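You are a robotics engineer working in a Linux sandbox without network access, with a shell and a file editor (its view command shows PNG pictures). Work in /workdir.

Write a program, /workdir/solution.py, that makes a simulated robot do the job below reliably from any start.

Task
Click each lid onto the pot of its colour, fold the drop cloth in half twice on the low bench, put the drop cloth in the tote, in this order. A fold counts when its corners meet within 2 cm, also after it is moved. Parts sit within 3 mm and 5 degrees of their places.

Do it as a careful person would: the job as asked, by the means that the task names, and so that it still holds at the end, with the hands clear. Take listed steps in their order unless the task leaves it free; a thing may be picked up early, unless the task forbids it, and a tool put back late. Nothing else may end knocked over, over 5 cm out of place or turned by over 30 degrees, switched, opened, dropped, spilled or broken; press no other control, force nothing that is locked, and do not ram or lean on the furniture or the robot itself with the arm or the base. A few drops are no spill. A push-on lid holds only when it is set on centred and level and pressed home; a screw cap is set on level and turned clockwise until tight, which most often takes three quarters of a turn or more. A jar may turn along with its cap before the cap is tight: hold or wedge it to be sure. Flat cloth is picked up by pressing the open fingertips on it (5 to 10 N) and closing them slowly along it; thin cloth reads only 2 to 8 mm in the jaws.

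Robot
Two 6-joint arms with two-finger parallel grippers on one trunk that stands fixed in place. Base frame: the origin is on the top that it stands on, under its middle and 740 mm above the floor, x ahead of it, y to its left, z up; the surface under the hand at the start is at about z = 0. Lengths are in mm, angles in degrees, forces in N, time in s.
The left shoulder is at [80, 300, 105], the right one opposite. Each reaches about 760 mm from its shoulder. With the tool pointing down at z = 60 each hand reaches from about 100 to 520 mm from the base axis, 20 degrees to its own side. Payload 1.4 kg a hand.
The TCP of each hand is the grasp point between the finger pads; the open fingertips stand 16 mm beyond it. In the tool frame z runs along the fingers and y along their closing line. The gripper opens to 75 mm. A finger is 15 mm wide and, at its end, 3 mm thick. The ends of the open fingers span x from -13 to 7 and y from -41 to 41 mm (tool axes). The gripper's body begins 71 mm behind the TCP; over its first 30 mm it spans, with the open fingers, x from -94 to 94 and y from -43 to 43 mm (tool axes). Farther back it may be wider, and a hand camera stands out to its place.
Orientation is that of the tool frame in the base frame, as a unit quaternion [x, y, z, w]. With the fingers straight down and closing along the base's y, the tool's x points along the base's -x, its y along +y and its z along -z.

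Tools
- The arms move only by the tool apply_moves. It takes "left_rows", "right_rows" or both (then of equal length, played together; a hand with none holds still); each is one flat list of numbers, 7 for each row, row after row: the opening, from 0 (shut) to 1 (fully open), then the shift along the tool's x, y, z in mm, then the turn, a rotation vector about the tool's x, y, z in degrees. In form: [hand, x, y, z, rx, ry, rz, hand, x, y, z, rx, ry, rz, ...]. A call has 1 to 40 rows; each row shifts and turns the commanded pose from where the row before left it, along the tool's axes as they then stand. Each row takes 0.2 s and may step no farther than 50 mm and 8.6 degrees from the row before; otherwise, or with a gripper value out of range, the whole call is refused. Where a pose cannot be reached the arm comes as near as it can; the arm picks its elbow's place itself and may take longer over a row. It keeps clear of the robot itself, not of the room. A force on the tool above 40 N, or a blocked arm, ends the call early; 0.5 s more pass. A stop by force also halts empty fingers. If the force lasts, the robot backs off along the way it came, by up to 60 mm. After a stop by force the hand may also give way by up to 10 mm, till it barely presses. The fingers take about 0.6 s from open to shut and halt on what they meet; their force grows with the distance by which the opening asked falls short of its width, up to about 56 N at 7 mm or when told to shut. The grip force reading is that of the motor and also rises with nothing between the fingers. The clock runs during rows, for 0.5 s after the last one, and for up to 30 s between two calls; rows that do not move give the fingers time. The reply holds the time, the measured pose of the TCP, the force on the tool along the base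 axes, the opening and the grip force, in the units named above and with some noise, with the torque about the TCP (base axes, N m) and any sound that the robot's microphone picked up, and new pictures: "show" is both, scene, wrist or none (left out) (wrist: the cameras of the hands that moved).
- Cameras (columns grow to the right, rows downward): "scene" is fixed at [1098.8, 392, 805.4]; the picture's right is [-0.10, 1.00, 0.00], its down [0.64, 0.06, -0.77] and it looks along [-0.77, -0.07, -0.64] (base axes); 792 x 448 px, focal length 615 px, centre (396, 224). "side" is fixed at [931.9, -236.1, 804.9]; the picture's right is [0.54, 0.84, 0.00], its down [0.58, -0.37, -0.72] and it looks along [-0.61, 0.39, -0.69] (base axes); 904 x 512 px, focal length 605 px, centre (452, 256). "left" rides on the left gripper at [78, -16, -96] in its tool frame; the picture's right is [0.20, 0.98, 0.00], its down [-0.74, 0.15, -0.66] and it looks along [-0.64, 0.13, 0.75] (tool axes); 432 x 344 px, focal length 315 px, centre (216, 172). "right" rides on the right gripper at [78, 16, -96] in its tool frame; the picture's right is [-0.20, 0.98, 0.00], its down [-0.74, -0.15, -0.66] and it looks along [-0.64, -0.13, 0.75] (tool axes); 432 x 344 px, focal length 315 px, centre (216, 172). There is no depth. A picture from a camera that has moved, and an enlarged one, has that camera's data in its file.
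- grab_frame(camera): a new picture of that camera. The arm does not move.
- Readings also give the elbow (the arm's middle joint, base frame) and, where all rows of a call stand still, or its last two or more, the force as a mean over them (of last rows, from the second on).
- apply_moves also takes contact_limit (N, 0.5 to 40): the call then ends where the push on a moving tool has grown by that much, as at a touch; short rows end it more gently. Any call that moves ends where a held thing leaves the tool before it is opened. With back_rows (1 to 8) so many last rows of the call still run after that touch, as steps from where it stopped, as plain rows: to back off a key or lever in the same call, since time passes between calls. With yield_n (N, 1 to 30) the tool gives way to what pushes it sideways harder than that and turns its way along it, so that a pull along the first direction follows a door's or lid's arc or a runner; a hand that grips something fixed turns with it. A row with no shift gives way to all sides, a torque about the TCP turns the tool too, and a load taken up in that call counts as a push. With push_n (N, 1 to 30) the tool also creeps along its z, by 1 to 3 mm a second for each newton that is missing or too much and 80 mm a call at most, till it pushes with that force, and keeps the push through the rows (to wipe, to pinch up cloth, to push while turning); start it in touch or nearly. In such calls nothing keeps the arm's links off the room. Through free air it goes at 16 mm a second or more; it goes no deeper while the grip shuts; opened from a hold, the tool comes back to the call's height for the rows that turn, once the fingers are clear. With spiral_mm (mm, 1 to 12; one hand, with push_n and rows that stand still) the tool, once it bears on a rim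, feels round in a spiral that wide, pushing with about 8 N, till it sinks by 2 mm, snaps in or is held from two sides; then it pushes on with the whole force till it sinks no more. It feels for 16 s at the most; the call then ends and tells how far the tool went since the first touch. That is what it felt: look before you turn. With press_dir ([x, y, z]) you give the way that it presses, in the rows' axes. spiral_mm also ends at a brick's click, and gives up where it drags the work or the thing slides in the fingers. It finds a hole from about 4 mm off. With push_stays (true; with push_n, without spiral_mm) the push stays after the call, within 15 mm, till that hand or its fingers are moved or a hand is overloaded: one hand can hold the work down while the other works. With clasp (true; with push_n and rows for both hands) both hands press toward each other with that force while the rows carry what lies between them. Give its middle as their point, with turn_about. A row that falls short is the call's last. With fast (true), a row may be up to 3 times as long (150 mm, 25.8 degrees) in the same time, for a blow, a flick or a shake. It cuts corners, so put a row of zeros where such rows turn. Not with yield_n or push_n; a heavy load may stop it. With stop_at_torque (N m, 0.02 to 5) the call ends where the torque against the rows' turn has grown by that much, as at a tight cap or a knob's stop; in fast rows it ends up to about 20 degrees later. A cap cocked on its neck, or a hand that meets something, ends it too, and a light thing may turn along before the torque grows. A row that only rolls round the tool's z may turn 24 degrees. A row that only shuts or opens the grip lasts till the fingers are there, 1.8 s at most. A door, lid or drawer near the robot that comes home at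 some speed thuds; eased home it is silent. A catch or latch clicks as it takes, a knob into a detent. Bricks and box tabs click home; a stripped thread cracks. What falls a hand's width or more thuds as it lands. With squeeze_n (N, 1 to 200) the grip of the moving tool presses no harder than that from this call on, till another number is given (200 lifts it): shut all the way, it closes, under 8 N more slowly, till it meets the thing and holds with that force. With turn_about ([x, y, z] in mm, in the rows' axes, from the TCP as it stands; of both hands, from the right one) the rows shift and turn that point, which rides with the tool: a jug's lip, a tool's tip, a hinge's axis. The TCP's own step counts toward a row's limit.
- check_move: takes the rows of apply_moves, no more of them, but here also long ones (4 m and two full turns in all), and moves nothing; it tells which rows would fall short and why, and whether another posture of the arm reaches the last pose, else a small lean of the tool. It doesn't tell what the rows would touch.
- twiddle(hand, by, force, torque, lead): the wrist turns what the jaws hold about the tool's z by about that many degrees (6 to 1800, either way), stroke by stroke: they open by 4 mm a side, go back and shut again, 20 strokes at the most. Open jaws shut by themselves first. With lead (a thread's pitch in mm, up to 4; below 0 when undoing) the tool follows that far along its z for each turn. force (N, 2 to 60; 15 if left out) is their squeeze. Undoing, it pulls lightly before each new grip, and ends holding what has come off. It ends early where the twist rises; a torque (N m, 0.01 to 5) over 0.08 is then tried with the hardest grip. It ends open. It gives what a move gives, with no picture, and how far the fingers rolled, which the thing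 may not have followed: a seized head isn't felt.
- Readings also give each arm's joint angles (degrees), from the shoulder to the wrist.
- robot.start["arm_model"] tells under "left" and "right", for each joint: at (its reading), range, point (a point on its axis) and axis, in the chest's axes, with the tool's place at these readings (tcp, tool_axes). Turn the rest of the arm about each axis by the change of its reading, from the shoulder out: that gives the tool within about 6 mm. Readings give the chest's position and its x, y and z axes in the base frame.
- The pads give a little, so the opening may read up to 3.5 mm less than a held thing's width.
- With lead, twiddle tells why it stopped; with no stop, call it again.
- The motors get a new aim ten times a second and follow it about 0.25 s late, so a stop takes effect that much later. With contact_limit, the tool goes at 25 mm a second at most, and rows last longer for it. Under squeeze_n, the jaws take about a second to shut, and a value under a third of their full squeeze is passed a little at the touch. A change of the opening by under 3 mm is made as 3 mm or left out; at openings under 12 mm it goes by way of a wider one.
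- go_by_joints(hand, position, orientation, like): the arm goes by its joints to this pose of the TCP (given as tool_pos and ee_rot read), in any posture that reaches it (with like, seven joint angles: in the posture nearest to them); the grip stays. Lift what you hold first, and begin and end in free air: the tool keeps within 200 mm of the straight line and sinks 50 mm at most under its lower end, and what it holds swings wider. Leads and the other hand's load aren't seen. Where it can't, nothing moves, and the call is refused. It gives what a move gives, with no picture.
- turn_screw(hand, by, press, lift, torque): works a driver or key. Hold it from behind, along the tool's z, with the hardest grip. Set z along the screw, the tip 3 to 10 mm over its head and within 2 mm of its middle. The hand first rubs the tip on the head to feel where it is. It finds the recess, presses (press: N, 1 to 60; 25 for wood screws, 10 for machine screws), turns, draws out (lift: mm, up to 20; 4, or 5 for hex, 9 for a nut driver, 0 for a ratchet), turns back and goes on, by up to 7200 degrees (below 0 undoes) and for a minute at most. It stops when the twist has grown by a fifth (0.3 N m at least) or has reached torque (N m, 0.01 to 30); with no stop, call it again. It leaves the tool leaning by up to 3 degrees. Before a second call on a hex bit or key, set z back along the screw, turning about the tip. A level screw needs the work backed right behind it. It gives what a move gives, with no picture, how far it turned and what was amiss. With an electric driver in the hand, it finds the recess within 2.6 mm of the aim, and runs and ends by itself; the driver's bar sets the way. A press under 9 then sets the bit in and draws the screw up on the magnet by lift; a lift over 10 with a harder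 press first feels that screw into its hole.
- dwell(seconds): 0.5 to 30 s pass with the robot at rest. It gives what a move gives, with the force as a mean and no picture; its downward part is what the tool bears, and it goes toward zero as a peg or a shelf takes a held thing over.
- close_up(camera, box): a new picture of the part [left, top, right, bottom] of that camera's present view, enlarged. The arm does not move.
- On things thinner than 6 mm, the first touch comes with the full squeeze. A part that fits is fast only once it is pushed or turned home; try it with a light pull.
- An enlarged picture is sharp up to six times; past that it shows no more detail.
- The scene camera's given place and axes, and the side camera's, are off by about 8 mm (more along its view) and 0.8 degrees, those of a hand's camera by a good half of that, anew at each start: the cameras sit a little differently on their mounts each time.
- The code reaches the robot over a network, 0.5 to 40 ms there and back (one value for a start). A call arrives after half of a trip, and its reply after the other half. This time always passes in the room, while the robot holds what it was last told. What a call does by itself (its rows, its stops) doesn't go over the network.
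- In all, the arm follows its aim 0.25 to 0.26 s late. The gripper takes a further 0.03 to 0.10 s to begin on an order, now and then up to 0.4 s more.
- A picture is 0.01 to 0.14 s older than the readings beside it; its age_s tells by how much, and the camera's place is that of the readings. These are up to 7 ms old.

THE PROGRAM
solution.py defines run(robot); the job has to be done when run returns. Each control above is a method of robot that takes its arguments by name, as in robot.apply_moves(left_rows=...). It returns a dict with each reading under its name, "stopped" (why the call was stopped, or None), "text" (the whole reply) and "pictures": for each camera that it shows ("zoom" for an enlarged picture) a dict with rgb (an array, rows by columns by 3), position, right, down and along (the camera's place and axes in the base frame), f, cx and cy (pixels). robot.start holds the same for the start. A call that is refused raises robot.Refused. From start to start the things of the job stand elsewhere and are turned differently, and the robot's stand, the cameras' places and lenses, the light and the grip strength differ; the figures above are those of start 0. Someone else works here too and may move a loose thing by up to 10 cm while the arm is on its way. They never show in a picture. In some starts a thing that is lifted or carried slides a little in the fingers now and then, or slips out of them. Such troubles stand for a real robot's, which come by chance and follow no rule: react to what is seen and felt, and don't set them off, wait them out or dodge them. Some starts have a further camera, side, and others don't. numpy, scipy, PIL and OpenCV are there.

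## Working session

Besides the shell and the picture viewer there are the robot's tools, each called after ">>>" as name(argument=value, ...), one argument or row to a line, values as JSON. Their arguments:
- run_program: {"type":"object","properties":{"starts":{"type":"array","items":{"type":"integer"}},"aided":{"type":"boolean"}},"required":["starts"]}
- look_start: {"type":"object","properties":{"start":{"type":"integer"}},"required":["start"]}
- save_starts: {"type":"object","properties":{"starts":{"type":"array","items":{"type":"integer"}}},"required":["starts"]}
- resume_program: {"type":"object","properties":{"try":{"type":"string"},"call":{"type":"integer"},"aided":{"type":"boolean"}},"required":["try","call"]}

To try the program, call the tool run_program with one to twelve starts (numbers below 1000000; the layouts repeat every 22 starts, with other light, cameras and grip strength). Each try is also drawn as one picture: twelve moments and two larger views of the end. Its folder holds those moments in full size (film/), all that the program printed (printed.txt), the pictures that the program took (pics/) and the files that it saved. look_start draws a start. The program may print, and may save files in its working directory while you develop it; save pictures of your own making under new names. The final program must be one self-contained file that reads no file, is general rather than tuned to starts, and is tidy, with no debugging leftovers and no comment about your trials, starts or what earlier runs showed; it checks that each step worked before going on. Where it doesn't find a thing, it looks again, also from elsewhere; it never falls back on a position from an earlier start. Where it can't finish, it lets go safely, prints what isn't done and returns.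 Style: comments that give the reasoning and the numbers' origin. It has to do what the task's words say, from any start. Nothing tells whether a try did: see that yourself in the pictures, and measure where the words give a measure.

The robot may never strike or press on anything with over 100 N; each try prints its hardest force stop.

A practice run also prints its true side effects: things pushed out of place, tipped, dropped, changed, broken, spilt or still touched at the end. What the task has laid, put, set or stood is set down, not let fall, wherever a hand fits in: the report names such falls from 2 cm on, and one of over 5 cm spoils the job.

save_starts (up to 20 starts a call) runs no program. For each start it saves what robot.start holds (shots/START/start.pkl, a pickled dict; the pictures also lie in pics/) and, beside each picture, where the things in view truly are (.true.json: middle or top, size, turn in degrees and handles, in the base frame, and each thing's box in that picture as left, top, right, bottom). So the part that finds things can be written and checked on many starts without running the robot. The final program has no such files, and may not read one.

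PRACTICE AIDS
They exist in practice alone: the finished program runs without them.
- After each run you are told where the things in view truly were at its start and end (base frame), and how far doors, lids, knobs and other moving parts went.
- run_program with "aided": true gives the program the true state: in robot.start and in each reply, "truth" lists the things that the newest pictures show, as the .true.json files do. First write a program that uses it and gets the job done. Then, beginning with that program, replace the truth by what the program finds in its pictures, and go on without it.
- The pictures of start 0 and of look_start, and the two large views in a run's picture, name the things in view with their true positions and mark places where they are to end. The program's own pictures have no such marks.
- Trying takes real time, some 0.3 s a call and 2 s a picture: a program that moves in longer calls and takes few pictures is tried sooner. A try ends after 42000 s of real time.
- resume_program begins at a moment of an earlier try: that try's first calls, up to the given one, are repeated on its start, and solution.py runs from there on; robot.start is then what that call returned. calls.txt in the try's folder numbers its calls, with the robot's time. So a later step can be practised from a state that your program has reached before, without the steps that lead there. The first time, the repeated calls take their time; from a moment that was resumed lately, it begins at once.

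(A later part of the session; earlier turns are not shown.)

```bash
cd /workdir; cat src/b_motion.py
```

```text
# ----------------------------------------------------------------------------
# Moving the arms
# ----------------------------------------------------------------------------

ROW_SHIFT, ROW_TURN = 49.0, 8.4 * DEG  # just under what apply_moves allows


def joint_line(q0, q1):
    steps = int(np.abs(q1 - q0).max() / (1.5 * DEG)) + 2
    return np.linspace(q0, q1, steps)


def pose_line(pose0, pose1, steps=None):
    """Places and tool axes on the straight way between two poses."""
    (p0, r0), (p1, r1) = pose0, pose1
    rotvec = to_rotvec(r0.T @ r1)
    steps = steps or int(max(norm(p1 - p0) / 5, norm(rotvec) / (1.5 * DEG))) + 2
    t = np.linspace(0, 1, steps)[:, None]
    return p0 + (p1 - p0) * t, r0 @ from_rotvec(rotvec * t)


def box_distance(points, centre, yaw, half):
    local = np.abs((points - centre) @ turn(2, yaw)) - half
    return norm(np.maximum(local, 0)) + np.minimum(local.max(-1), 0)


def post_distance(points, centre, radius, top):
    """Distance to an upright cylinder that stands on the bench."""
    out = norm(points[..., :2] - centre[:2]) - radius
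    up = points[..., 2] - top
    return np.hypot(np.maximum(out, 0), np.maximum(up, 0)) + np.minimum(np.maximum(out, up), 0)


class Mover:
    """Plays paths of true joint angles, and knows what the arms may run into."""

    def __init__(self, robot):
        self.robot = robot
        self.reply = robot.start
        self.left, self.right = Arm("left", robot.start), Arm("right", robot.start)
        self.arms = (self.left, self.right)
        self.things = []  # each has a method distance(points)
        self.sounds = ""

    def other(self, arm):
        return self.right if arm is self.left else self.left

    # -- clearance ------------------------------------------------------------

    def clearance(self, arm, q, opening=None, ignore=(), bench=True):
        """The arm's least gap to the things, the bench and the robot's fixed parts.
        With bench False the fingers may touch the bench."""
        q = np.nan_to_num(q)
        centres, radii = arm.bulk(q, opening)
        gap = centres[..., 2].copy()
        if not bench:
            gap[..., radii < 6] += 40
        for thing in self.things:
            if thing not in ignore:
                gap = np.minimum(gap, thing.distance(centres))
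        # The trunk is a post on a foot. A higher bench with bottles stands behind it.
        origin = np.zeros(3)
        gap = np.minimum(gap, post_distance(centres, origin, 55, 90))
        gap = np.minimum(gap, post_distance(centres, origin, 30, 1500))
        gap = np.minimum(gap, centres[..., 0] + 140)
        gap = np.minimum(gap, post_distance(centres, self.other(arm).base, 55, 150))
        own = post_distance(centres[..., LINK_SPHERES:, :], arm.base, 50, 150)
        upper = norm(centres[..., LINK_SPHERES:, None, :] - centres[..., None, 1:4, :])
        own = np.minimum(own, upper.min(-1) - 38)
        # The two spheres at the shoulder never leave the arm's own foot.
        return np.minimum((gap - radii)[..., 2:].min(-1), (own - radii[LINK_SPHERES:]).min(-1))

    def gap_between(self, arm, q, q_other=None):
        """The least gap between this arm at q and the other one."""
        other = self.other(arm)
        a, ra = arm.bulk(np.nan_to_num(q))
        b, rb = other.bulk(other.q if q_other is None else np.nan_to_num(q_other))
        keep = (ra > 8) | (ra < 2)  # the fingers' middles add nothing here
        d = norm(a[..., keep, None, :] - b[..., None, keep, :]) - ra[keep, None] - rb[keep]
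        return d.min((-1, -2)) - 30  # the robot refuses to bring its arms nearer

    def is_free(self, arm, q, gap=15.0, **options):
        q = np.asarray(q)
        free = np.atleast_1d(arm.room_in_joints(q) > 2.5 * DEG)
        q = np.atleast_2d(q)
        if free.any():
            free[free] = self.clearance(arm, q[free], **options) > gap
        if free.any():
            free[free] = self.gap_between(arm, q[free]) > 15
        return free

    # -- playing rows ---------------------------------------------------------

    def send(self, aims, grips=None):
        """Takes each arm's aims, one a row. False if the robot stopped on the way."""
        count = len(next(iter(aims.values())))
        poses = {arm: arm.forward(np.vstack([arm.aim, aims[arm]])) for arm in aims}
        rows = {arm: [] for arm in aims}
        for k in range(count):
            steps = {arm: (p[k + 1] - p[k], to_rotvec(r[k].T @ r[k + 1]))
                     for arm, (p, r) in poses.items()}
            parts = int(max(max(norm(shift) / ROW_SHIFT, norm(rotvec) / ROW_TURN)
                            for shift, rotvec in steps.values())) + 1
            for arm, (shift, rotvec) in steps.items():
                if grips and arm in grips:
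                    arm.grip = float(np.clip(grips[arm][k], 0, 1))
                for i in range(parts):
                    axes = poses[arm][1][k] @ from_rotvec(rotvec * i / parts)
                    rows[arm].append([arm.grip, *(shift @ axes / parts), *(rotvec / parts / DEG)])
        for first in range(0, len(next(iter(rows.values()))), 40):
            self.take(self.robot.apply_moves(**{
                arm.name + "_rows": np.ravel(rows[arm][first:first + 40]).tolist()
                for arm in rows}))
            if self.reply["stopped"] or "out of reach" in self.reply["text"]:
                for arm in aims:
                    self.reset_aim(arm)
                return False
        for arm in aims:
            arm.aim = np.array(aims[arm][-1])
        return True

    def reset_aim(self, arm):
        """After a stop the robot's own aim is unknown. Going to where the hand is sets it."""
        try:
            self.take(self.robot.go_by_joints(
                hand=arm.name, position=self.reply[arm.name + "_tool_pos"],
                orientation=self.reply[arm.name + "_ee_rot"]))
        except self.robot.Refused:
            pass
        arm.aim, arm.lead = arm.reading.copy(), np.zeros(6)

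    def take(self, reply):
        self.reply = reply
        self.sounds += " ".join(line for line in reply["text"].split("\n") if "heard" in line)
        for arm in self.arms:
            arm.read(reply)

    def follow(self, paths, speed=180.0, rest=0):
        """Plays paths of true joint angles (of equal length) together, at this speed of
        the TCP in mm/s, easing in and out. Each joint's aim leads by its friction."""
        cost = 0
        for arm, path in paths.items():
            if np.isnan(path).any():
                raise Trouble(f"the {arm.name} arm cannot reach")
            place, tool = arm.forward(path)
            angle = norm(to_rotvec(np.swapaxes(tool[:-1], 1, 2) @ tool[1:]))
            angle = np.maximum(angle, np.abs(np.diff(path, axis=0)).max(1) / 1.5)
            cost = np.maximum(cost, np.maximum(norm(np.diff(place, axis=0)) / (0.2 * speed),
                                               angle / (DEG * np.clip(speed / 25, 3, 7.5))))
        cost = np.r_[0, np.cumsum(cost + 1e-9)]
        count = int(cost[-1] + 2.5)
        pace = np.minimum(1, np.minimum(np.arange(1, count + 1) / 2, np.arange(count, 0, -1) / 3))
        marks = np.cumsum(pace) / pace.sum() * cost[-1]
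        aims = {}
        for arm, path in paths.items():
            wanted = arm.read_angles(np.stack([np.interp(marks, cost, j) for j in path.T], 1))
            trail = arm.friction(wanted)
            trail[:, 0] += BACKLASH
            now = arm.reading - [arm.slack, 0, 0, 0, 0, 0]
            # What friction does not explain of the present lag is sag; it holds nearby.
            sag = np.clip(arm.aim - arm.reading - arm.lead, -1.5 * DEG, 1.5 * DEG)
            leads = []
            for step, most in zip(np.diff(np.vstack([now, wanted]), axis=0), trail):
                # The lead builds up over the first half degree of a joint's travel.
                arm.lead = np.clip(arm.lead + 4 * step, -most, most)
                arm.slack = np.clip(arm.slack + 4 * step[0], -BACKLASH, BACKLASH)
                leads.append(arm.lead)
            fade = np.exp(-norm(wanted - now) / (40 * DEG))[:, None]
            aims[arm] = np.clip(wanted + leads + sag * fade, arm.low, arm.high)
            aims[arm] = np.vstack([aims[arm]] + [aims[arm][-1]] * rest)
        return self.send(aims)

    def wait(self, arm, rows=2):
        return self.send({arm: [arm.aim] * rows})

    def set_jaws(self, openings, rows=1):
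        """Brings the jaws of these arms to these widths in so many rows."""
        grips = {arm: np.linspace(arm.grip, width / JAW, rows + 1)[1:]
                 for arm, width in openings.items()}
        return self.send({arm: [arm.aim] * rows for arm in openings}, grips)

    def straight(self, arm, place, tool=None, speed=120.0, rest=0):
        pose = arm.pose
        line = pose_line(pose, (place, pose[1] if tool is None else tool))
        return self.follow({arm: arm.inverse(*line)}, speed, rest)

    def nudge(self, arm, shift):
        """A small, exact shift of the fingertips by the three big joints. A joint that turns
        back must first wind its spring through the friction; that is done in parts, so that
        it does not overshoot."""
        step = np.linalg.solve(arm.jacobian(arm.q, arm.tip)[:, :3], shift)
        step[np.abs(step) < 0.04 * DEG] = 0
        way, most = np.sign(step), arm.friction(arm.q)[:3] + [BACKLASH, 0, 0]
        wound = way * arm.lead[:3] / most
        lead = np.where(way == 0, arm.lead[:3], way * most * np.clip(wound + 0.25, 0.25, 1))
        start, before = arm.aim, arm.reading
        aim = start + np.r_[0.9 * step + lead - arm.lead[:3], 0, 0, 0]
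        played = self.send({arm: [start + (aim - start) * t for t in (0.5, 0.85, 1, 1)]})
        moved = (arm.reading - before)[:3]
        slack = np.clip(arm.slack + moved[0], -BACKLASH, BACKLASH)
        moved[0] -= slack - arm.slack
        arm.slack = slack
        arm.lead[:3] = np.where(way * moved > 0.05 * DEG, way * most,
                                np.clip(lead + 0.9 * step, -most, most))
        return played

    def settle(self, arm, tip, tolerance=1.5, tries=4):
        for _ in range(tries):
            error = tip - arm.tip
            if norm(error) < tolerance or not self.nudge(arm, error):
                break

    def bear(self, arm, force, rest_aim, rows=3):
        """Winds the joints' springs so that the fingertips push with just this force. A
        plain shift of the soft arm into the work would also drag it sideways."""
        aim = rest_aim + arm.jacobian(arm.q, arm.tip).T @ force / STIFFNESS
        return self.send({arm: np.linspace(arm.aim, aim, rows + 1)[1:]})

    # -- free travel ----------------------------------------------------------

    def route(self, arm, goal):
        """A clear path to the goal: the straight one in the joints, or over postures
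        with the hand raised and drawn in."""
        start = arm.q

        def wide_enough(gaps, way):
            """25 mm, or near an end of the way as much as is there."""
            ends = np.minimum(gaps[0] + 0.1 * way, max(gaps[-1], 4) + 0.1 * (way[-1] - way))
            return np.all(gaps > np.minimum(25, ends - 4))

        def raised(q, shoulder, elbow):
            pitch = min(-8 * DEG, q[1:4].sum() - (shoulder + elbow) * DEG)
            return np.r_[q[0], shoulder * DEG, elbow * DEG, pitch, 0.5 * q[4], q[5]]

        def lifted(q, by):
            return q - np.array([0, by, by, -by / 2, 0, 0]) * DEG

        options = [[]]
        for by in (6, 12, 20):
            options += [[lifted((start + goal) / 2, by)], [lifted(start, by), lifted(goal, by)]]
        for posture in ((0, -15), (-20, 0), (-35, 15)):
            high = [raised(start, *posture), raised(goal, *posture)]
            options += [high, [lifted(start, 8), *high, lifted(goal, 8)]]
        for vias in options:
            stops = [start, *(np.clip(v, arm.low + 6 * DEG, arm.high - 6 * DEG) for v in vias), goal]
            path = np.vstack([joint_line(a, b) for a, b in zip(stops, stops[1:])])
            way = np.r_[0, np.cumsum(norm(np.diff(arm.forward(path)[0], axis=0)))]
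            if (wide_enough(self.clearance(arm, path), way)
                    and wide_enough(self.gap_between(arm, path), way)):
                return path
        return None

    def travel(self, arm, goal, speed=240.0, rest=0):
        for _ in range(2):
            path = self.route(arm, goal)
            if path is None:
                raise Trouble(f"no clear way for the {arm.name} arm")
            if self.follow({arm: path}, speed, rest):
                return
        raise Trouble(f"the {arm.name} arm was stopped: {self.reply['stopped']}")
```

```bash
cd /workdir; cat src/c_sight.py
```

```text
# ----------------------------------------------------------------------------
# Seeing the coloured things: outlines are matched in pictures, and one least
# squares fit settles the things' places and the errors of cameras and arms.
# ----------------------------------------------------------------------------

# Hue, its spread and the least saturation. Yellow is narrow: bare wood lies next to it.
HUES = {"red": (358, 22, 0.40), "yellow": (52, 11, 0.55),
        "green": (135, 40, 0.28), "blue": (220, 22, 0.42)}
RING = along(np.linspace(0, 2 * np.pi, 48, endpoint=False))


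def colour_scores(rgb):
    hsv = cv2.cvtColor(cv2.GaussianBlur(rgb.astype(np.float32) / 255, (0, 0), 0.7),
                       cv2.COLOR_RGB2HSV)
    lit = np.clip(hsv[..., 2] / 0.08 - 1, 0, 1)
    return {name: (np.clip(2 - 1.3 * np.abs((hsv[..., 0] - hue + 180) % 360 - 180) / spread, 0, 1)
                   * np.clip((hsv[..., 1] - saturation) / 0.25 + 0.5, 0, 1) * lit)
            for name, (hue, spread, saturation) in HUES.items()}


def shifts(directions):
    """Twists (speed at the origin, turn; one a column) of shifts along these rows."""
    return np.vstack([directions.T, 0 * directions.T])


def turns(axes, points):
    """Twists of turns about axes through points."""
    return np.vstack([np.cross(points, axes).T, axes.T])


class Shot(View):
    """A view that knows where the arms hide things."""

    def __init__(self, picture):
        super().__init__(picture)
        self.hidden = np.zeros(self.rgb.shape[:2], np.uint8)
        self._scores = None

    @property
    def scores(self):
        self._scores = self._scores or colour_scores(self.rgb)
        return self._scores

    def hide(self, centres, radii, parts):
        depth = (centres - self.place) @ self.axes[2]
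        rim = RING[::4] @ self.axes
        for part in parts:
            part = part[depth[part] > 15]
            if len(part):
                pixels = self.pixel(centres[part, None] + radii[part, None, None] * rim)
                pixels = np.clip(pixels, -9000, 9000).reshape(-1, 2).astype(np.int32)
                cv2.fillConvexPoly(self.hidden, cv2.convexHull(pixels), 1)

    def sees(self, points):
        return self.shows(points) & (self.sample(self.hidden, points) == 0)


class FixedShot(Shot):
    def __init__(self, picture, errors, arms):
        super().__init__(picture)
        self.errors = errors
        self.update()
        for arm in arms:
            centres, radii = arm.bulk(arm.q)
            self.hide(centres, radii + 12, ARM_PARTS)

    def update(self):
        (place, axes), error = self.told, self.errors.value
        self.place = place + error[:3] @ axes
        self.axes = axes @ from_rotvec(error[3:] @ axes).T
        self.twists = {self.errors: np.hstack([shifts(axes), turns(axes, self.place)])}


class HandShot(Shot):
    # What the joints are off in one picture, beyond the arm's error model.
    PLAY = np.array([0.15, 0.06, 0.06, 0.08, 0.08, 0.08]) * DEG

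    def __init__(self, picture, arm, other):
        super().__init__(picture)
        self.arm, self.reading, self.slack = arm, arm.reading.copy(), arm.slack
        self.opening = arm.opening
        self.play = Unknown(self.PLAY)
        place, tool = arm.forward(arm.reading)
        self.mount = (self.told[0] + arm.drift - place) @ tool, self.told[1] @ tool
        self.update()
        centres, radii = arm.bulk(arm.q, arm.opening)
        self.hide(centres, radii + arm.blur, ARM_PARTS[-2:])
        centres, radii = other.bulk(other.q)
        self.hide(centres, radii + 12, ARM_PARTS)

    def update(self):
        errors = self.arm.errors
        self.q = self.arm.true_angles(self.reading) - [self.slack, 0, 0, 0, 0, 0] + self.play.value
        points, axes, self.tool = self.arm.chain(self.q)
        self.tcp = points[6]
        self.place = self.tcp + self.tool @ (self.mount[0] + errors.value[12:15])
        self.axes = self.mount[1] @ (self.tool @ from_rotvec(errors.value[15:18])).T
        joints = turns(axes, points[:6])
        self.twists = {self.play: joints, errors: np.hstack(
            [joints - shifts(self.arm.lever.T), joints * (self.reading - USUAL_POSTURE),
             shifts(self.tool.T), turns(self.tool.T, self.place), shifts(np.eye(3))])}


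class Body:
    """A thing of one colour. Its pose is the middle of its foot and a rotation vector."""

    def __init__(self, colour, place, give, yaw=0.0):
        self.colour, self.yaw = colour, yaw
        self.pose = Unknown(give, np.r_[place, 0, 0, 0])

    @property
    def place(self):
        return self.pose.value[:3]

    @property
    def axes(self):
        return from_rotvec(self.pose.value[3:]) @ turn(2, self.yaw)

    @property
    def twists(self):
        return {self.pose: np.hstack([shifts(np.eye(3)), turns(np.eye(3), self.place)])}

    def hides(self, points, eye):
        """Whether the thing, taken as an upright cylinder, is in the way to the eye."""
        way = eye - points
        last = np.maximum((self.place[2] + self.HEIGHT + 1 - points[:, 2]) / way[:, 2], 0)
        first = np.clip((self.place[2] - 1 - points[:, 2]) / way[:, 2], 0, last)
        nearest = ((self.place - points) * way)[:, :2].sum(1) / norm(way[:, :2]) ** 2
        passing = points + way * np.clip(nearest, first, last)[:, None]
        return (norm((passing - self.place)[:, :2]) < self.RADIUS + 2) & (last > 0)

    def distance(self, points):
        top = self.place[2] + self.HEIGHT + self.RADIUS * norm(self.axes[:2, 2])
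        return post_distance(points, self.place, self.RADIUS, top)

    @staticmethod
    def arc(radius, z, chosen, up=0):
        """Points, tangents and the ways out of the colour, of part of a level circle."""
        ring = RING[chosen]
        return radius * ring + z * UP, np.cross(UP, ring), 0 * ring + up * UP if up else ring


# Sizes of the things, fitted to views from all round. Lids and pots stand on a board.
BOARD_TOP = 12.0


class Lid(Body):
    RADIUS, HEIGHT = 24.8, 13.0
    GIVE = [50, 50, 5, 12 * DEG, 12 * DEG, 1e-4]  # it may lean over the board's edge
    LEVELS = (BOARD_TOP, 0.0, 50.0)  # on the board, on the bench, on the pots

    def settle(self):
        """A lid that is nearly level at the board's height lies flat on it."""
        if abs(self.place[2] - BOARD_TOP) < 3 and norm(self.pose.value[3:]) < 11 * DEG:
            self.pose.give[2:5] = 0.3, 0.3 * DEG, 0.3 * DEG

    def outline(self, eye):
        front = RING @ unit(eye * [1, 1, 0]) - self.RADIUS / max(norm(eye[:2]), 1)
        return [self.arc(self.RADIUS, self.HEIGHT, front < -0.1),
                self.arc(self.RADIUS, 1.4, front > 0.25)]

    @classmethod
    def pattern(cls, towards):
        """Points in and round the colour, for an eye that lies this way."""
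        front = (RING[::3] @ towards > 0)[:, None]
        inside = np.vstack([RING[::4] * 20, RING[::12] * 9]) + cls.HEIGHT * UP
        return inside, RING[::3] * (cls.RADIUS + 6) + np.where(front, 0, cls.HEIGHT) * UP


class Pot(Body):
    """White, with a coloured band low on its wall and paint below its rim."""
    RADIUS, BORE, HEIGHT, PAINT, BAND = 21.25, 18.9, 42.0, 34.4, (9.0, 27.3)
    LEVELS = (BOARD_TOP,)
    GIVE = [50, 50, 0.3, 0.2 * DEG, 0.2 * DEG, 1e-4]

    def outline(self, eye):
        front = RING @ unit(eye * [1, 1, 0])
        wall = front - self.RADIUS / max(norm(eye[:2]), 1) > 0.3
        # The near rim hides this much of the paint.
        shade = (self.HEIGHT - self.PAINT) * norm(eye[:2]) / (eye[2] - self.HEIGHT) / self.BORE / 2
        return [self.arc(self.BORE, self.HEIGHT, front > shade + 0.2),
                self.arc(self.BORE, self.PAINT, front < -shade - 0.1),
                self.arc(self.RADIUS, self.BAND[1], wall, 1),
                self.arc(self.RADIUS, self.BAND[0], wall, -1)]

    @classmethod
    def pattern(cls, towards):
        front = along(heading(towards) + np.array([-0.7, -0.25, 0.25, 0.7]))
        inside = [RING[::8] * 9 - 4 * towards + cls.PAINT * UP, front * cls.RADIUS + 21 * UP]
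        return np.vstack(inside), np.vstack([front * cls.RADIUS + 37 * UP,
                                             RING[::6] * (cls.RADIUS + 1) + cls.HEIGHT * UP])


class Tote(Body):
    HALF, HEIGHT, WALL, FLOOR = np.array([155.0, 120]), 60.0, 6.0, 4.0
    GIVE = [50, 50, 0.3, 0.1 * DEG, 0.1 * DEG, 20 * DEG]

    def outline(self, eye):
        parts = []
        for k, out in enumerate(RING[::12]):
            way = np.cross(UP, out)
            wall, length = self.HALF[k % 2], self.HALF[1 - k % 2]
            z = 0 if eye @ out > wall else self.HEIGHT
            points = out * wall + z * UP + np.linspace(-0.8, 0.8, 16)[:, None] * length * way
            parts.append((points, 0 * points + way, 0 * points + out))
        return parts

    @classmethod
    def pattern(cls, towards):
        x, y = grid(np.linspace(-1, 1, 5), np.linspace(-1, 1, 5))
        edge = np.maximum(np.abs(x), np.abs(y)) == 1
        inside = np.c_[np.c_[x, y] * (cls.HALF - 12), 0 * x + cls.HEIGHT]
        outside = np.c_[np.c_[x, y] * (cls.HALF + 12), 0 * x][edge]
        outside[outside @ towards < 0, 2] = cls.HEIGHT
        return inside, outside

    def hides(self, points, eye):
        return np.zeros(len(points), bool)

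    def distance(self, points):
        """To the walls and the floor: a hand may go inside."""
        yaw = heading(self.axes[:, 0])
        solid = box_distance(points, self.place, yaw, np.r_[self.HALF, self.HEIGHT])
        hollow = box_distance(points, self.place + (500 + self.FLOOR) * UP, yaw,
                              np.r_[self.HALF - self.WALL, 500])
        above = np.maximum(points[..., 2] - self.HEIGHT, 0)
        return np.maximum(solid, np.where(hollow < 0, np.hypot(hollow, above), -np.inf))


def pattern_fit(shot, colour, kind, places, yaw=0.0):
    """How well such a thing at each of these places explains the picture, up to 1."""
    axes = turn(2, yaw)
    inside, outside = kind.pattern(unit((shot.place - places.mean(0)) * [1, 1, 0]) @ axes)
    score = shot.scores[colour]
    return (shot.sample(score, places[:, None] + inside @ axes.T).mean(1)
            - shot.sample(score, places[:, None] + outside @ axes.T).mean(1))


class Sighting:
    """Pixels that belong to points of a body; each counts across its edge only."""

    def __init__(self, shot, body, points, pixels, normals, noise=1.0):
        self.shot, self.body, self.noise = shot, body, noise
        self.points, self.pixels, self.normals = points, pixels, normals
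        self.share = 1.0  # of the outline in sight

    def misfit(self):
        shot, body = self.shot, self.body
        points = body.place + self.points @ body.axes.T
        pixels = shot.pixel(points)
        depth = (points - shot.place) @ shot.axes[2]
        slope = np.c_[self.normals * shot.f, -((pixels - shot.centre) * self.normals).sum(1)]
        slope = slope @ shot.axes / (depth[:, None] * self.noise)
        wrench = np.hstack([slope, np.cross(points, slope)])
        parts = {unknown: wrench @ twist for unknown, twist in body.twists.items()}
        for unknown, twist in shot.twists.items():
            parts[unknown] = parts.get(unknown, 0) - wrench @ twist
        return ((pixels - self.pixels) * self.normals).sum(1) / self.noise, parts

    @classmethod
    def of_points(cls, shot, body, points, pixels, noise):
        return cls(shot, body, np.repeat(points, 2, 0), np.repeat(pixels, 2, 0),
                   np.tile(np.eye(2), (len(points), 1)), noise)


def match_outline(shot, body, others, reach):
    """Seeks the body's colour edge within so many mm of where it is expected."""
    reach = np.clip(reach / shot.mm_per_pixel(body.place), 2, 40)
    axes = body.axes
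    local, tangents, outward = (np.vstack(part) for part in
                                zip(*body.outline((shot.place - body.place) @ axes)))
    points = body.place + local @ axes.T
    visible = shot.sees(points)
    for other in others:
        if other is not body:
            visible &= ~other.hides(points, shot.place)
    if visible.sum() < 6:
        return None
    local, points = local[visible], points[visible]
    pixels = shot.pixel(points)
    normals = unit(shot.pixel(points + 0.1 * tangents[visible] @ axes.T) - pixels)[:, ::-1] * [1, -1]
    out = shot.pixel(points + 0.1 * outward[visible] @ axes.T) - pixels
    normals *= np.sign((out * normals).sum(1))[:, None]

    def profile(image, steps):
        u = pixels[:, None] + steps[..., None] * normals[:, None]
        return map_coordinates(image, [u[..., 1], u[..., 0]], float, order=1, mode="nearest")

    steps = np.arange(-reach - 1.5, reach + 1.6, 0.5)
    score = profile(shot.scores[body.colour], steps)
    drop, steps = score[:, :-6] - score[:, 6:], steps[3:-3]
    best = (drop * (1 - 0.3 * (steps / reach) ** 2)).argmax(1)
    good = drop[np.arange(len(best)), best] > 0.35
    # The score clips, which would shift the edge: place it halfway between the raw colours.
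    fine = steps[best, None] + np.linspace(-2.5, 2.5, 11)
    rgb = np.stack([profile(shot.rgb[..., c], fine) for c in range(3)], -1)
    contrast = rgb[:, :1] - rgb[:, -1:]
    inner = ((rgb - rgb[:, -1:]) * contrast).sum(-1) / (norm(contrast) ** 2 + 1)
    edge = fine[:, 0] + 0.5 * (np.clip(inner, 0, 1).sum(1) - 0.5)
    found = pixels + edge[:, None] * normals
    # From afar, blur runs neighbouring edges together.
    noise = max(1.0, reach / 4, (shot.mm_per_pixel(body.place) / 1.4) ** 2)
    sighting = Sighting(shot, body, local[good], found[good], normals[good], noise)
    sighting.share = good.mean()
    return sighting


def match_all(shot, bodies, reach, others=()):
    found = (match_outline(shot, body, [*bodies, *others], reach) for body in bodies)
    return [s for s in found if s and s.share > 0.3]


def adjust(sightings, unknowns, rounds=3):
    """Gauss-Newton on these unknowns, with little weight on stray edges."""
    ends = np.cumsum([len(u.give) for u in unknowns])
    columns = {u: np.arange(end - len(u.give), end) for u, end in zip(unknowns, ends)}
    give = np.concatenate([u.give for u in unknowns])
    shots = {s.shot for s in sightings}
    for _ in range(rounds):
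        normal = np.eye(len(give))
        pull = np.concatenate([u.expected - u.value for u in unknowns]) / give
        for sighting in sightings:
            misfit, parts = sighting.misfit()
            parts = {u: part for u, part in parts.items() if u in columns}
            if parts:
                index = np.concatenate([columns[u] for u in parts])
                slopes = np.hstack(list(parts.values())) * give[index]
                weighted = slopes.T / (1 + misfit ** 2)
                normal[np.ix_(index, index)] += weighted @ slopes
                pull[index] -= weighted @ misfit
        step = np.linalg.solve(normal, pull) * give
        for u in unknowns:
            u.value += step[columns[u]]
        for shot in shots:
            shot.update()


def lock_on(shot, bodies, unknowns, reach, others=()):
    """Matches and fits in turn, ever more narrowly. Gives the last sightings."""
    for reach in np.geomspace(reach, 1.5, 4):
        sightings = match_all(shot, bodies, reach, others)
        adjust(sightings, unknowns, 2)
    return sightings


def rough_shift(shot, bodies, reach):
    """Sightings of the bodies' middles, from the shift of the whole picture (up to so many
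    pixels) that best lays their patterns on their colours."""
    steps = np.linspace(-reach, reach, 41)
    offsets = np.stack(grid(steps, steps), 1)
    total = np.zeros(len(offsets))
    for body in bodies:
        pattern = body.pattern(unit((shot.place - body.place) * [1, 1, 0]) @ body.axes)
        for sign, points in zip((1, -1), pattern):
            u = shot.pixel(body.place + points @ body.axes.T) + offsets[:, None]
            total += sign * map_coordinates(shot.scores[body.colour], [u[..., 1], u[..., 0]],
                                            order=1).mean(1)
    best = offsets[(total - 0.1 * norm(offsets) / reach).argmax()]
    return [Sighting.of_points(shot, body, np.zeros((1, 3)), shot.pixel([body.place]) + best,
                               reach / 3)
            for body in bodies if shot.shows(body.place, -reach)]
```

```bash
cd /workdir; cat src/d_survey.py
```

```text
# ----------------------------------------------------------------------------
# The survey: finding pots, lids and tote, and calibrating on them
# ----------------------------------------------------------------------------

# Where things may stand: the part of the low bench that an arm can reach.
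BENCH_X, BENCH_Y = np.arange(60, 760, 6.0), np.arange(-900, 1000, 6.0)
FINGER_END = np.array([4.7, 1.7, 15.5])  # a finger's outermost point; y from its pad


class Clutter:
    """Stands for whatever has not been found yet; a crumpled cloth is the highest."""

    @staticmethod
    def distance(points):
        return points[..., 2] - 100


class Fingers:
    """The hand as a body in its own picture: it rides on the joints with the camera."""

    def __init__(self, shot):
        self.shot = shot

    @property
    def place(self):
        return self.shot.tcp

    @property
    def axes(self):
        return self.shot.tool

    @property
    def twists(self):
        twists = {unknown: twist.copy() for unknown, twist in self.shot.twists.items()}
        twists[self.shot.arm.errors][:, 12:18] = 0  # the mount moves the camera alone
        return twists


def sight_fingers(shots):
    """Finds the fingertips, which tie the camera to the hand. Over several pictures only
    the black fingers stay dark."""
    shot = shots[0]
    bright = np.percentile([s.rgb.max(2) for s in shots], 70, axis=0).astype(np.float32)
    points, pixels = [], []
    for side in (-1, 1):
        end = FINGER_END * [1, side, 1] + [0, side * shot.opening / 2, 0]
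        root = end - [6, -3 * side, 25]
        guess, behind = shot.pixel(shot.tcp + np.array([end, root]) @ shot.tool.T)
        corner = np.round(guess).astype(int) - 35
        window = cv2.resize(bright[corner[1]:corner[1] + 80, corner[0]:corner[0] + 70], None,
                            fx=4, fy=4)
        dark = window < np.percentile(window, [8, 70]).mean()
        labels = cv2.connectedComponents(dark.astype(np.uint8))[1]
        if dark[-1].any():
            finger = labels == np.bincount(labels[-1][dark[-1]]).argmax()
            inside = (np.argwhere(finger)[:, ::-1] + 0.5) / 4 - 0.5 + corner
            ahead = inside @ unit(guess - behind)
            points.append(end)
            pixels.append(inside[ahead > ahead.max() - 3].mean(0))
    return [Sighting.of_points(shot, Fingers(shot), np.array(points), np.array(pixels), 0.6)
            ] if points else []


def densest(shots, colours, size):
    """The place on the bench round which the pictures show most of all these colours."""
    x, y = grid(BENCH_X, BENCH_Y)
    places = np.c_[x, y, 0 * x + 30]
    total = 0
    for shot in shots:
        maps = [cv2.GaussianBlur(shot.sample(shot.scores[c], places).reshape(len(BENCH_X), -1) ** 2,
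                                 (0, 0), size / 6, borderType=cv2.BORDER_CONSTANT) for c in colours]
        total = total + np.prod(maps, 0) ** (1 / len(colours))
    return at_height(places[total.argmax()], 0)


def square_round(centre, half, step, z):
    x, y = grid(*[np.arange(-half, half + 1, step)] * 2)
    return at_height(centre + np.c_[x, y, x], z)


def quality(sightings):
    """The share of a body's visible outline that lies on an edge of its colour."""
    if not sightings:
        return 0.0
    sighting = sightings[0]
    tolerance = max(1.2, 1.0 / sighting.shot.mm_per_pixel(sighting.body.place))
    close = np.abs(sighting.misfit()[0]) * sighting.noise < tolerance
    return sighting.share * close.mean() * min(1, len(close) / 20)


def seek(shot, colour, kind, places, known):
    """The likeliest pot or lid of this colour at one of these places, and how sure it is."""
    for body in known:
        if body.colour == colour:
            rim = np.vstack([part[0] for part in body.outline((shot.place - body.place) @ body.axes)])
            offset = shot.pixel(places + kind.HEIGHT * 0.7 * UP)
            hull = cv2.convexHull(shot.pixel(body.place + rim @ body.axes.T).astype(np.int32))
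            mask = cv2.fillConvexPoly(np.zeros_like(shot.hidden), hull, 1)
            places = places[map_coordinates(mask, offset.T[::-1], order=0) == 0]
    if not len(places):
        return None, 0.0
    fit = pattern_fit(shot, colour, kind, places)
    best = None, 0.0
    for _ in range(3):
        place, peak = places[fit.argmax()], fit.max()
        if peak < 0.3:
            break
        body = kind(colour, place, kind.GIVE)
        sure = quality(lock_on(shot, [body], [body.pose], 7, known))
        best = max(best, (body, sure * min(1, peak + 0.35)), key=lambda pair: pair[1])
        fit[norm(places - place) < 30] = 0
    return best


def seek_tote(shot, around):
    places = square_round(around, 150, 10, 0)
    yaws = np.arange(-90, 90, 6) * DEG
    fits = np.array([pattern_fit(shot, "blue", Tote, places, yaw) for yaw in yaws])
    yaw, place = np.unravel_index(fits.argmax(), fits.shape)
    tote = Tote("blue", places[place], Tote.GIVE, yaws[yaw])
    sightings = lock_on(shot, [tote], [tote.pose], 22)
    share = sightings[0].share if sightings else 0
    return tote, share * min(1, fits.max() + 0.3)


class Surveyor(Mover):
    def __init__(self, robot):
        super().__init__(robot)
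        pictures = robot.start["pictures"]
        self.cameras = {name: Unknown(np.repeat([7, 12, 0.6 * DEG], [2, 1, 3]))
                        for name in ("scene", "side") if name in pictures}
        self.wide = {name: FixedShot(pictures[name], errors, ())
                     for name, errors in self.cameras.items()}
        self.mounts = {arm: HandShot(pictures[arm.name], arm, self.other(arm)) for arm in self.arms}
        self.pots, self.lids, self.capped, self.tote = {}, {}, {}, None
        self.board = None  # its middle
        self.sightings = []

    @property
    def bodies(self):
        return [*self.pots.values(), *self.lids.values(), *self.capped.values(),
                *([self.tote] if self.tote else [])]

    # -- taking pictures ------------------------------------------------------

    def fixed_shots(self, points=None):
        """A picture from each fixed camera, enlarged to these points if any are given."""
        shots = []
        for name, wide in self.wide.items():
            if points is None:
                picture = self.robot.grab_frame(camera=name)["pictures"][name]
            else:
                wide.update()
                pixels = wide.pixel(points)
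                low, high = np.maximum(pixels.min(0), 0), np.minimum(pixels.max(0), wide.size)
                if np.any(high - low < 20):
                    continue
                box = [int(v) for v in (*low, *high)]
                picture = self.robot.close_up(camera=name, box=box)["pictures"]["zoom"]
            shots.append(FixedShot(picture, wide.errors, self.arms))
        return shots

    def hand_shot(self, arm):
        """A row at rest lets the arm settle, and gives picture and readings together."""
        self.take(self.robot.apply_moves(**{arm.name + "_rows": [arm.grip] + [0.0] * 6},
                                         show="wrist"))
        return HandShot(self.reply["pictures"][arm.name], arm, self.other(arm))

    def blocked(self, arm, q, points):
        """The share of the fixed cameras' lines of sight to the points that the arm cuts."""
        centres, radii = arm.bulk(q)
        centres, radii = centres[..., radii > 12, None, :], radii[radii > 12, None]
        cut = []
        for wide in self.wide.values():
            rays = unit(points - wide.place)
            miss = norm(np.cross(centres - wide.place, rays))
            cut.append((miss < radii + 20).any(-2).mean(-1))
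        return np.mean(cut, 0)

    def park(self, points, arms=None):
        """Draws the arms in, out of the fixed cameras' way to these points."""
        for arm in arms or self.arms:
            yaws, postures = grid(np.arange(0, 121, 15) * arm.side, np.arange(3))
            q = np.c_[yaws, np.array([[-32, 12, -10], [-12, -8, -10], [15, -20, -10]])[postures],
                      0 * yaws, 0 * yaws] * DEG
            q = np.vstack([arm.q, q[self.is_free(arm, q)]])
            cost = self.blocked(arm, q, points) + 0.012 * norm(q - arm.q)
            cost += (arm.forward(q)[0][:, 2] < 135) | (q[:, 0] * arm.side < -5 * DEG)
            for k in np.argsort(cost)[:6]:
                if k == 0:
                    break
                path = self.route(arm, q[k])
                if path is not None and self.follow({arm: path}, 260):
                    break

    # -- calibration ----------------------------------------------------------

    def refit(self, rounds=3):
        unknowns = {u: None for s in self.sightings for u in (*s.shot.twists, *s.body.twists)}
        if unknowns:
            adjust(self.sightings, list(unknowns), rounds)

    def align(self, shot, reach, others=()):
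        """Lays a new picture on the known things, from up to so many mm off. Gives the
        sightings that fit, and leaves the shot's own pose there."""
        own = shot.play if isinstance(shot, HandShot) else shot.errors
        give, before = own.give, own.value.copy()
        if isinstance(shot, HandShot):
            own.give = np.full(6, max(reach / 25, 0.3) * DEG)
        if reach > 14:
            scale = min(shot.mm_per_pixel(body.place) for body in self.bodies)
            adjust(rough_shift(shot, self.bodies, min(reach / scale, 75)), [own])
        found = lock_on(shot, self.bodies, [own], min(reach, 14), others)
        own.give = give
        found = [s for s in found if s.share > 0.5]
        if sum(len(s.points) for s in found) < 25:
            own.value[:] = before
            shot.update()
            return []
        return found

    def discover(self, shot, around, span=260):
        """Adds the missing pots and lids that this picture shows."""
        for colour in [colour for colour in HUES if colour not in self.capped]:
            kinds = {kind: known for kind, known in ((Pot, self.pots), (Lid, self.lids))
                     if colour not in known}
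            while kinds:
                body, sure = max((seek(shot, colour, kind, square_round(around, span, 4, z),
                                       self.bodies) for kind in kinds for z in kind.LEVELS),
                                 key=lambda pair: pair[1] - 0.002 * abs(pair[0].place[2] - BOARD_TOP)
                                 if pair[0] else 0)
                if sure < 0.6:
                    break
                kinds.pop(type(body))[colour] = body

    def add_shot(self, shot, reach, around):
        found = self.align(shot, reach) if self.bodies else []
        if found or not self.pots:
            self.discover(shot, around)
            found = [s for s in match_all(shot, self.bodies, 3) if s.share > 0.5]
        self.sightings += found
        self.refit()
        return bool(found)

    def viewpoints(self, arm, targets, count):
        """Postures, as unlike each other as can be, whose camera looks at a target from
        free air. The fingers leave the picture's upper third free."""
        random = np.random.default_rng(len(self.sightings))
        q = random.uniform([-110, -25, -55, -60, -40, -100], [110, 70, 45, -6, 40, 100],
                           (30000, 6)) * DEG
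        place, tool = arm.forward(q)
        shot = self.mounts[arm]
        eye = place + tool @ shot.mount[0]
        sight = tool @ (shot.ray(shot.size * [0.5, 0.24]) @ shot.tool)
        chosen = []
        for target in targets:
            way = target - eye
            good = ((unit(way) * sight).sum(1) > np.cos(9 * DEG)) & (place[:, 2] < 300)
            good = np.flatnonzero(good & (way[:, 2] < -0.35 * norm(way)))
            good = good[np.argsort(norm(way[good]))][:250]
            good = good[self.is_free(arm, q[good], 30)]
            if len(good):
                chosen.append(q[good])
        result = [chosen[0][0]] if chosen else []
        for k in range(1, count if chosen else 0):
            options = chosen[k % len(chosen)]
            apart = norm((options[:, None] - np.array(result)) * [1, 2, 2, 2, 1.5, 0.8]).min(1)
            result.append(options[apart.argmax()])
        return result

    def calibrate(self, arm, board):
        targets = [board + 20 * UP] + ([self.tote.place + 30 * UP] if self.tote else [])
        targets.sort(key=lambda target: norm(target - arm.base))
        targets = [target for target in targets if norm(target - arm.base) < 1200]
        views = self.viewpoints(arm, targets, 10)
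        shots = []
        while views:
            # The nearest target first, while the errors are still large; then the shortest way.
            q = views.pop(int(np.argmin([norm(v - arm.q) for v in views])) if shots else 0)
            path = self.route(arm, q)
            if path is None or not self.follow({arm: path}, 260):
                continue
            shot = self.hand_shot(arm)
            if self.add_shot(shot, 70 if len(shots) < 2 else 35, board):
                shots.append(shot)
        if len(shots) < 4:
            raise Trouble(f"the {arm.name} hand's camera finds too little to calibrate on")
        self.sightings += sight_fingers(shots)
        arm.blur = 2.0

    def rematch(self):
        """Matches all the pictures anew, now that they fit together."""
        shots = {s.shot: None for s in self.sightings}
        self.refit()
        self.sightings = [s for s in self.sightings if isinstance(s.body, Fingers)]
        for shot in shots:
            self.sightings += [s for s in match_all(shot, self.bodies, 3) if s.share > 0.5]
        self.refit()

    def survey(self):
        self.things = [Clutter]
        x, y = grid(np.arange(200, 651, 75), np.arange(-600, 851, 75))
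        self.park(np.c_[x, y, 0 * x])
        shots = self.fixed_shots()
        board = densest(shots, ("red", "yellow", "green"), 110)
        tote = densest(shots, ("blue",), 90)
        self.park(np.vstack([square_round(board, 160, 40, 20), square_round(tote, 150, 100, 30)]))

        shots = self.fixed_shots(box_corners(board + 30 * UP, [260, 220, 30]))
        for shot in sorted(shots, key=lambda s: s.mm_per_pixel(board) / s.axes[2, 2] ** 2):
            self.add_shot(shot, 45, board)
        if self.pots:
            board = at_height(np.mean([body.place for body in self.bodies], 0), 0)
        self.board = board
        shots = self.fixed_shots(box_corners(tote + 30 * UP, [280, 260, 30]))
        found, sure = max((seek_tote(shot, tote) for shot in shots), key=lambda pair: pair[1],
                          default=(None, 0))
        if sure > 0.5:
            self.tote = found
            for shot in shots:
                for reach in (20, 10, 4):
                    seen = match_all(shot, [found], reach)
                    adjust(self.sightings + seen, [found.pose, *self.cameras.values()], 2)
                self.sightings += seen

        for arm in sorted(self.arms, key=lambda arm: norm(arm.base - board)):
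            self.calibrate(arm, board)
            self.park(square_round(board, 160, 40, 20), [arm])
        self.rematch()
        for lid in self.lids.values():
            lid.settle()
        self.rematch()
        self.things = self.bodies

    def look_again(self, arm):
        """Forgets the pots and lids that have left their places, and finds them anew: with
        the fixed cameras, then from three sides with this arm's."""
        self.things = [Clutter]
        self.park(square_round(self.board, 200, 40, 20))
        shots = self.fixed_shots(box_corners(self.board + 30 * UP, [320, 280, 30]))
        for known in (self.pots, self.lids):
            for colour, body in list(known.items()):
                seen = [match_outline(shot, body, self.bodies, 3) for shot in shots]
                if colour not in self.capped and max([s.share for s in seen if s], default=1) < 0.5:
                    del known[colour]
        before = self.bodies
        for shot in sorted(shots, key=lambda s: s.mm_per_pixel(self.board) / s.axes[2, 2] ** 2):
            self.discover(shot, self.board, 320)
        fresh = [body for body in self.bodies if body not in before]
        for reach in (10, 6, 3):
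            seen = [s for shot in shots for s in match_all(shot, fresh, reach, self.bodies)]
            if seen:
                adjust(seen, [body.pose for body in fresh])
        self.sightings += seen
        target = np.mean([body.place for body in fresh], 0) if fresh else self.board
        for q in self.viewpoints(arm, [target], 3):
            path = self.route(arm, q)
            if path is not None and self.follow({arm: path}, 260):
                self.add_shot(self.hand_shot(arm), 14, self.board)
        self.things = self.bodies
```

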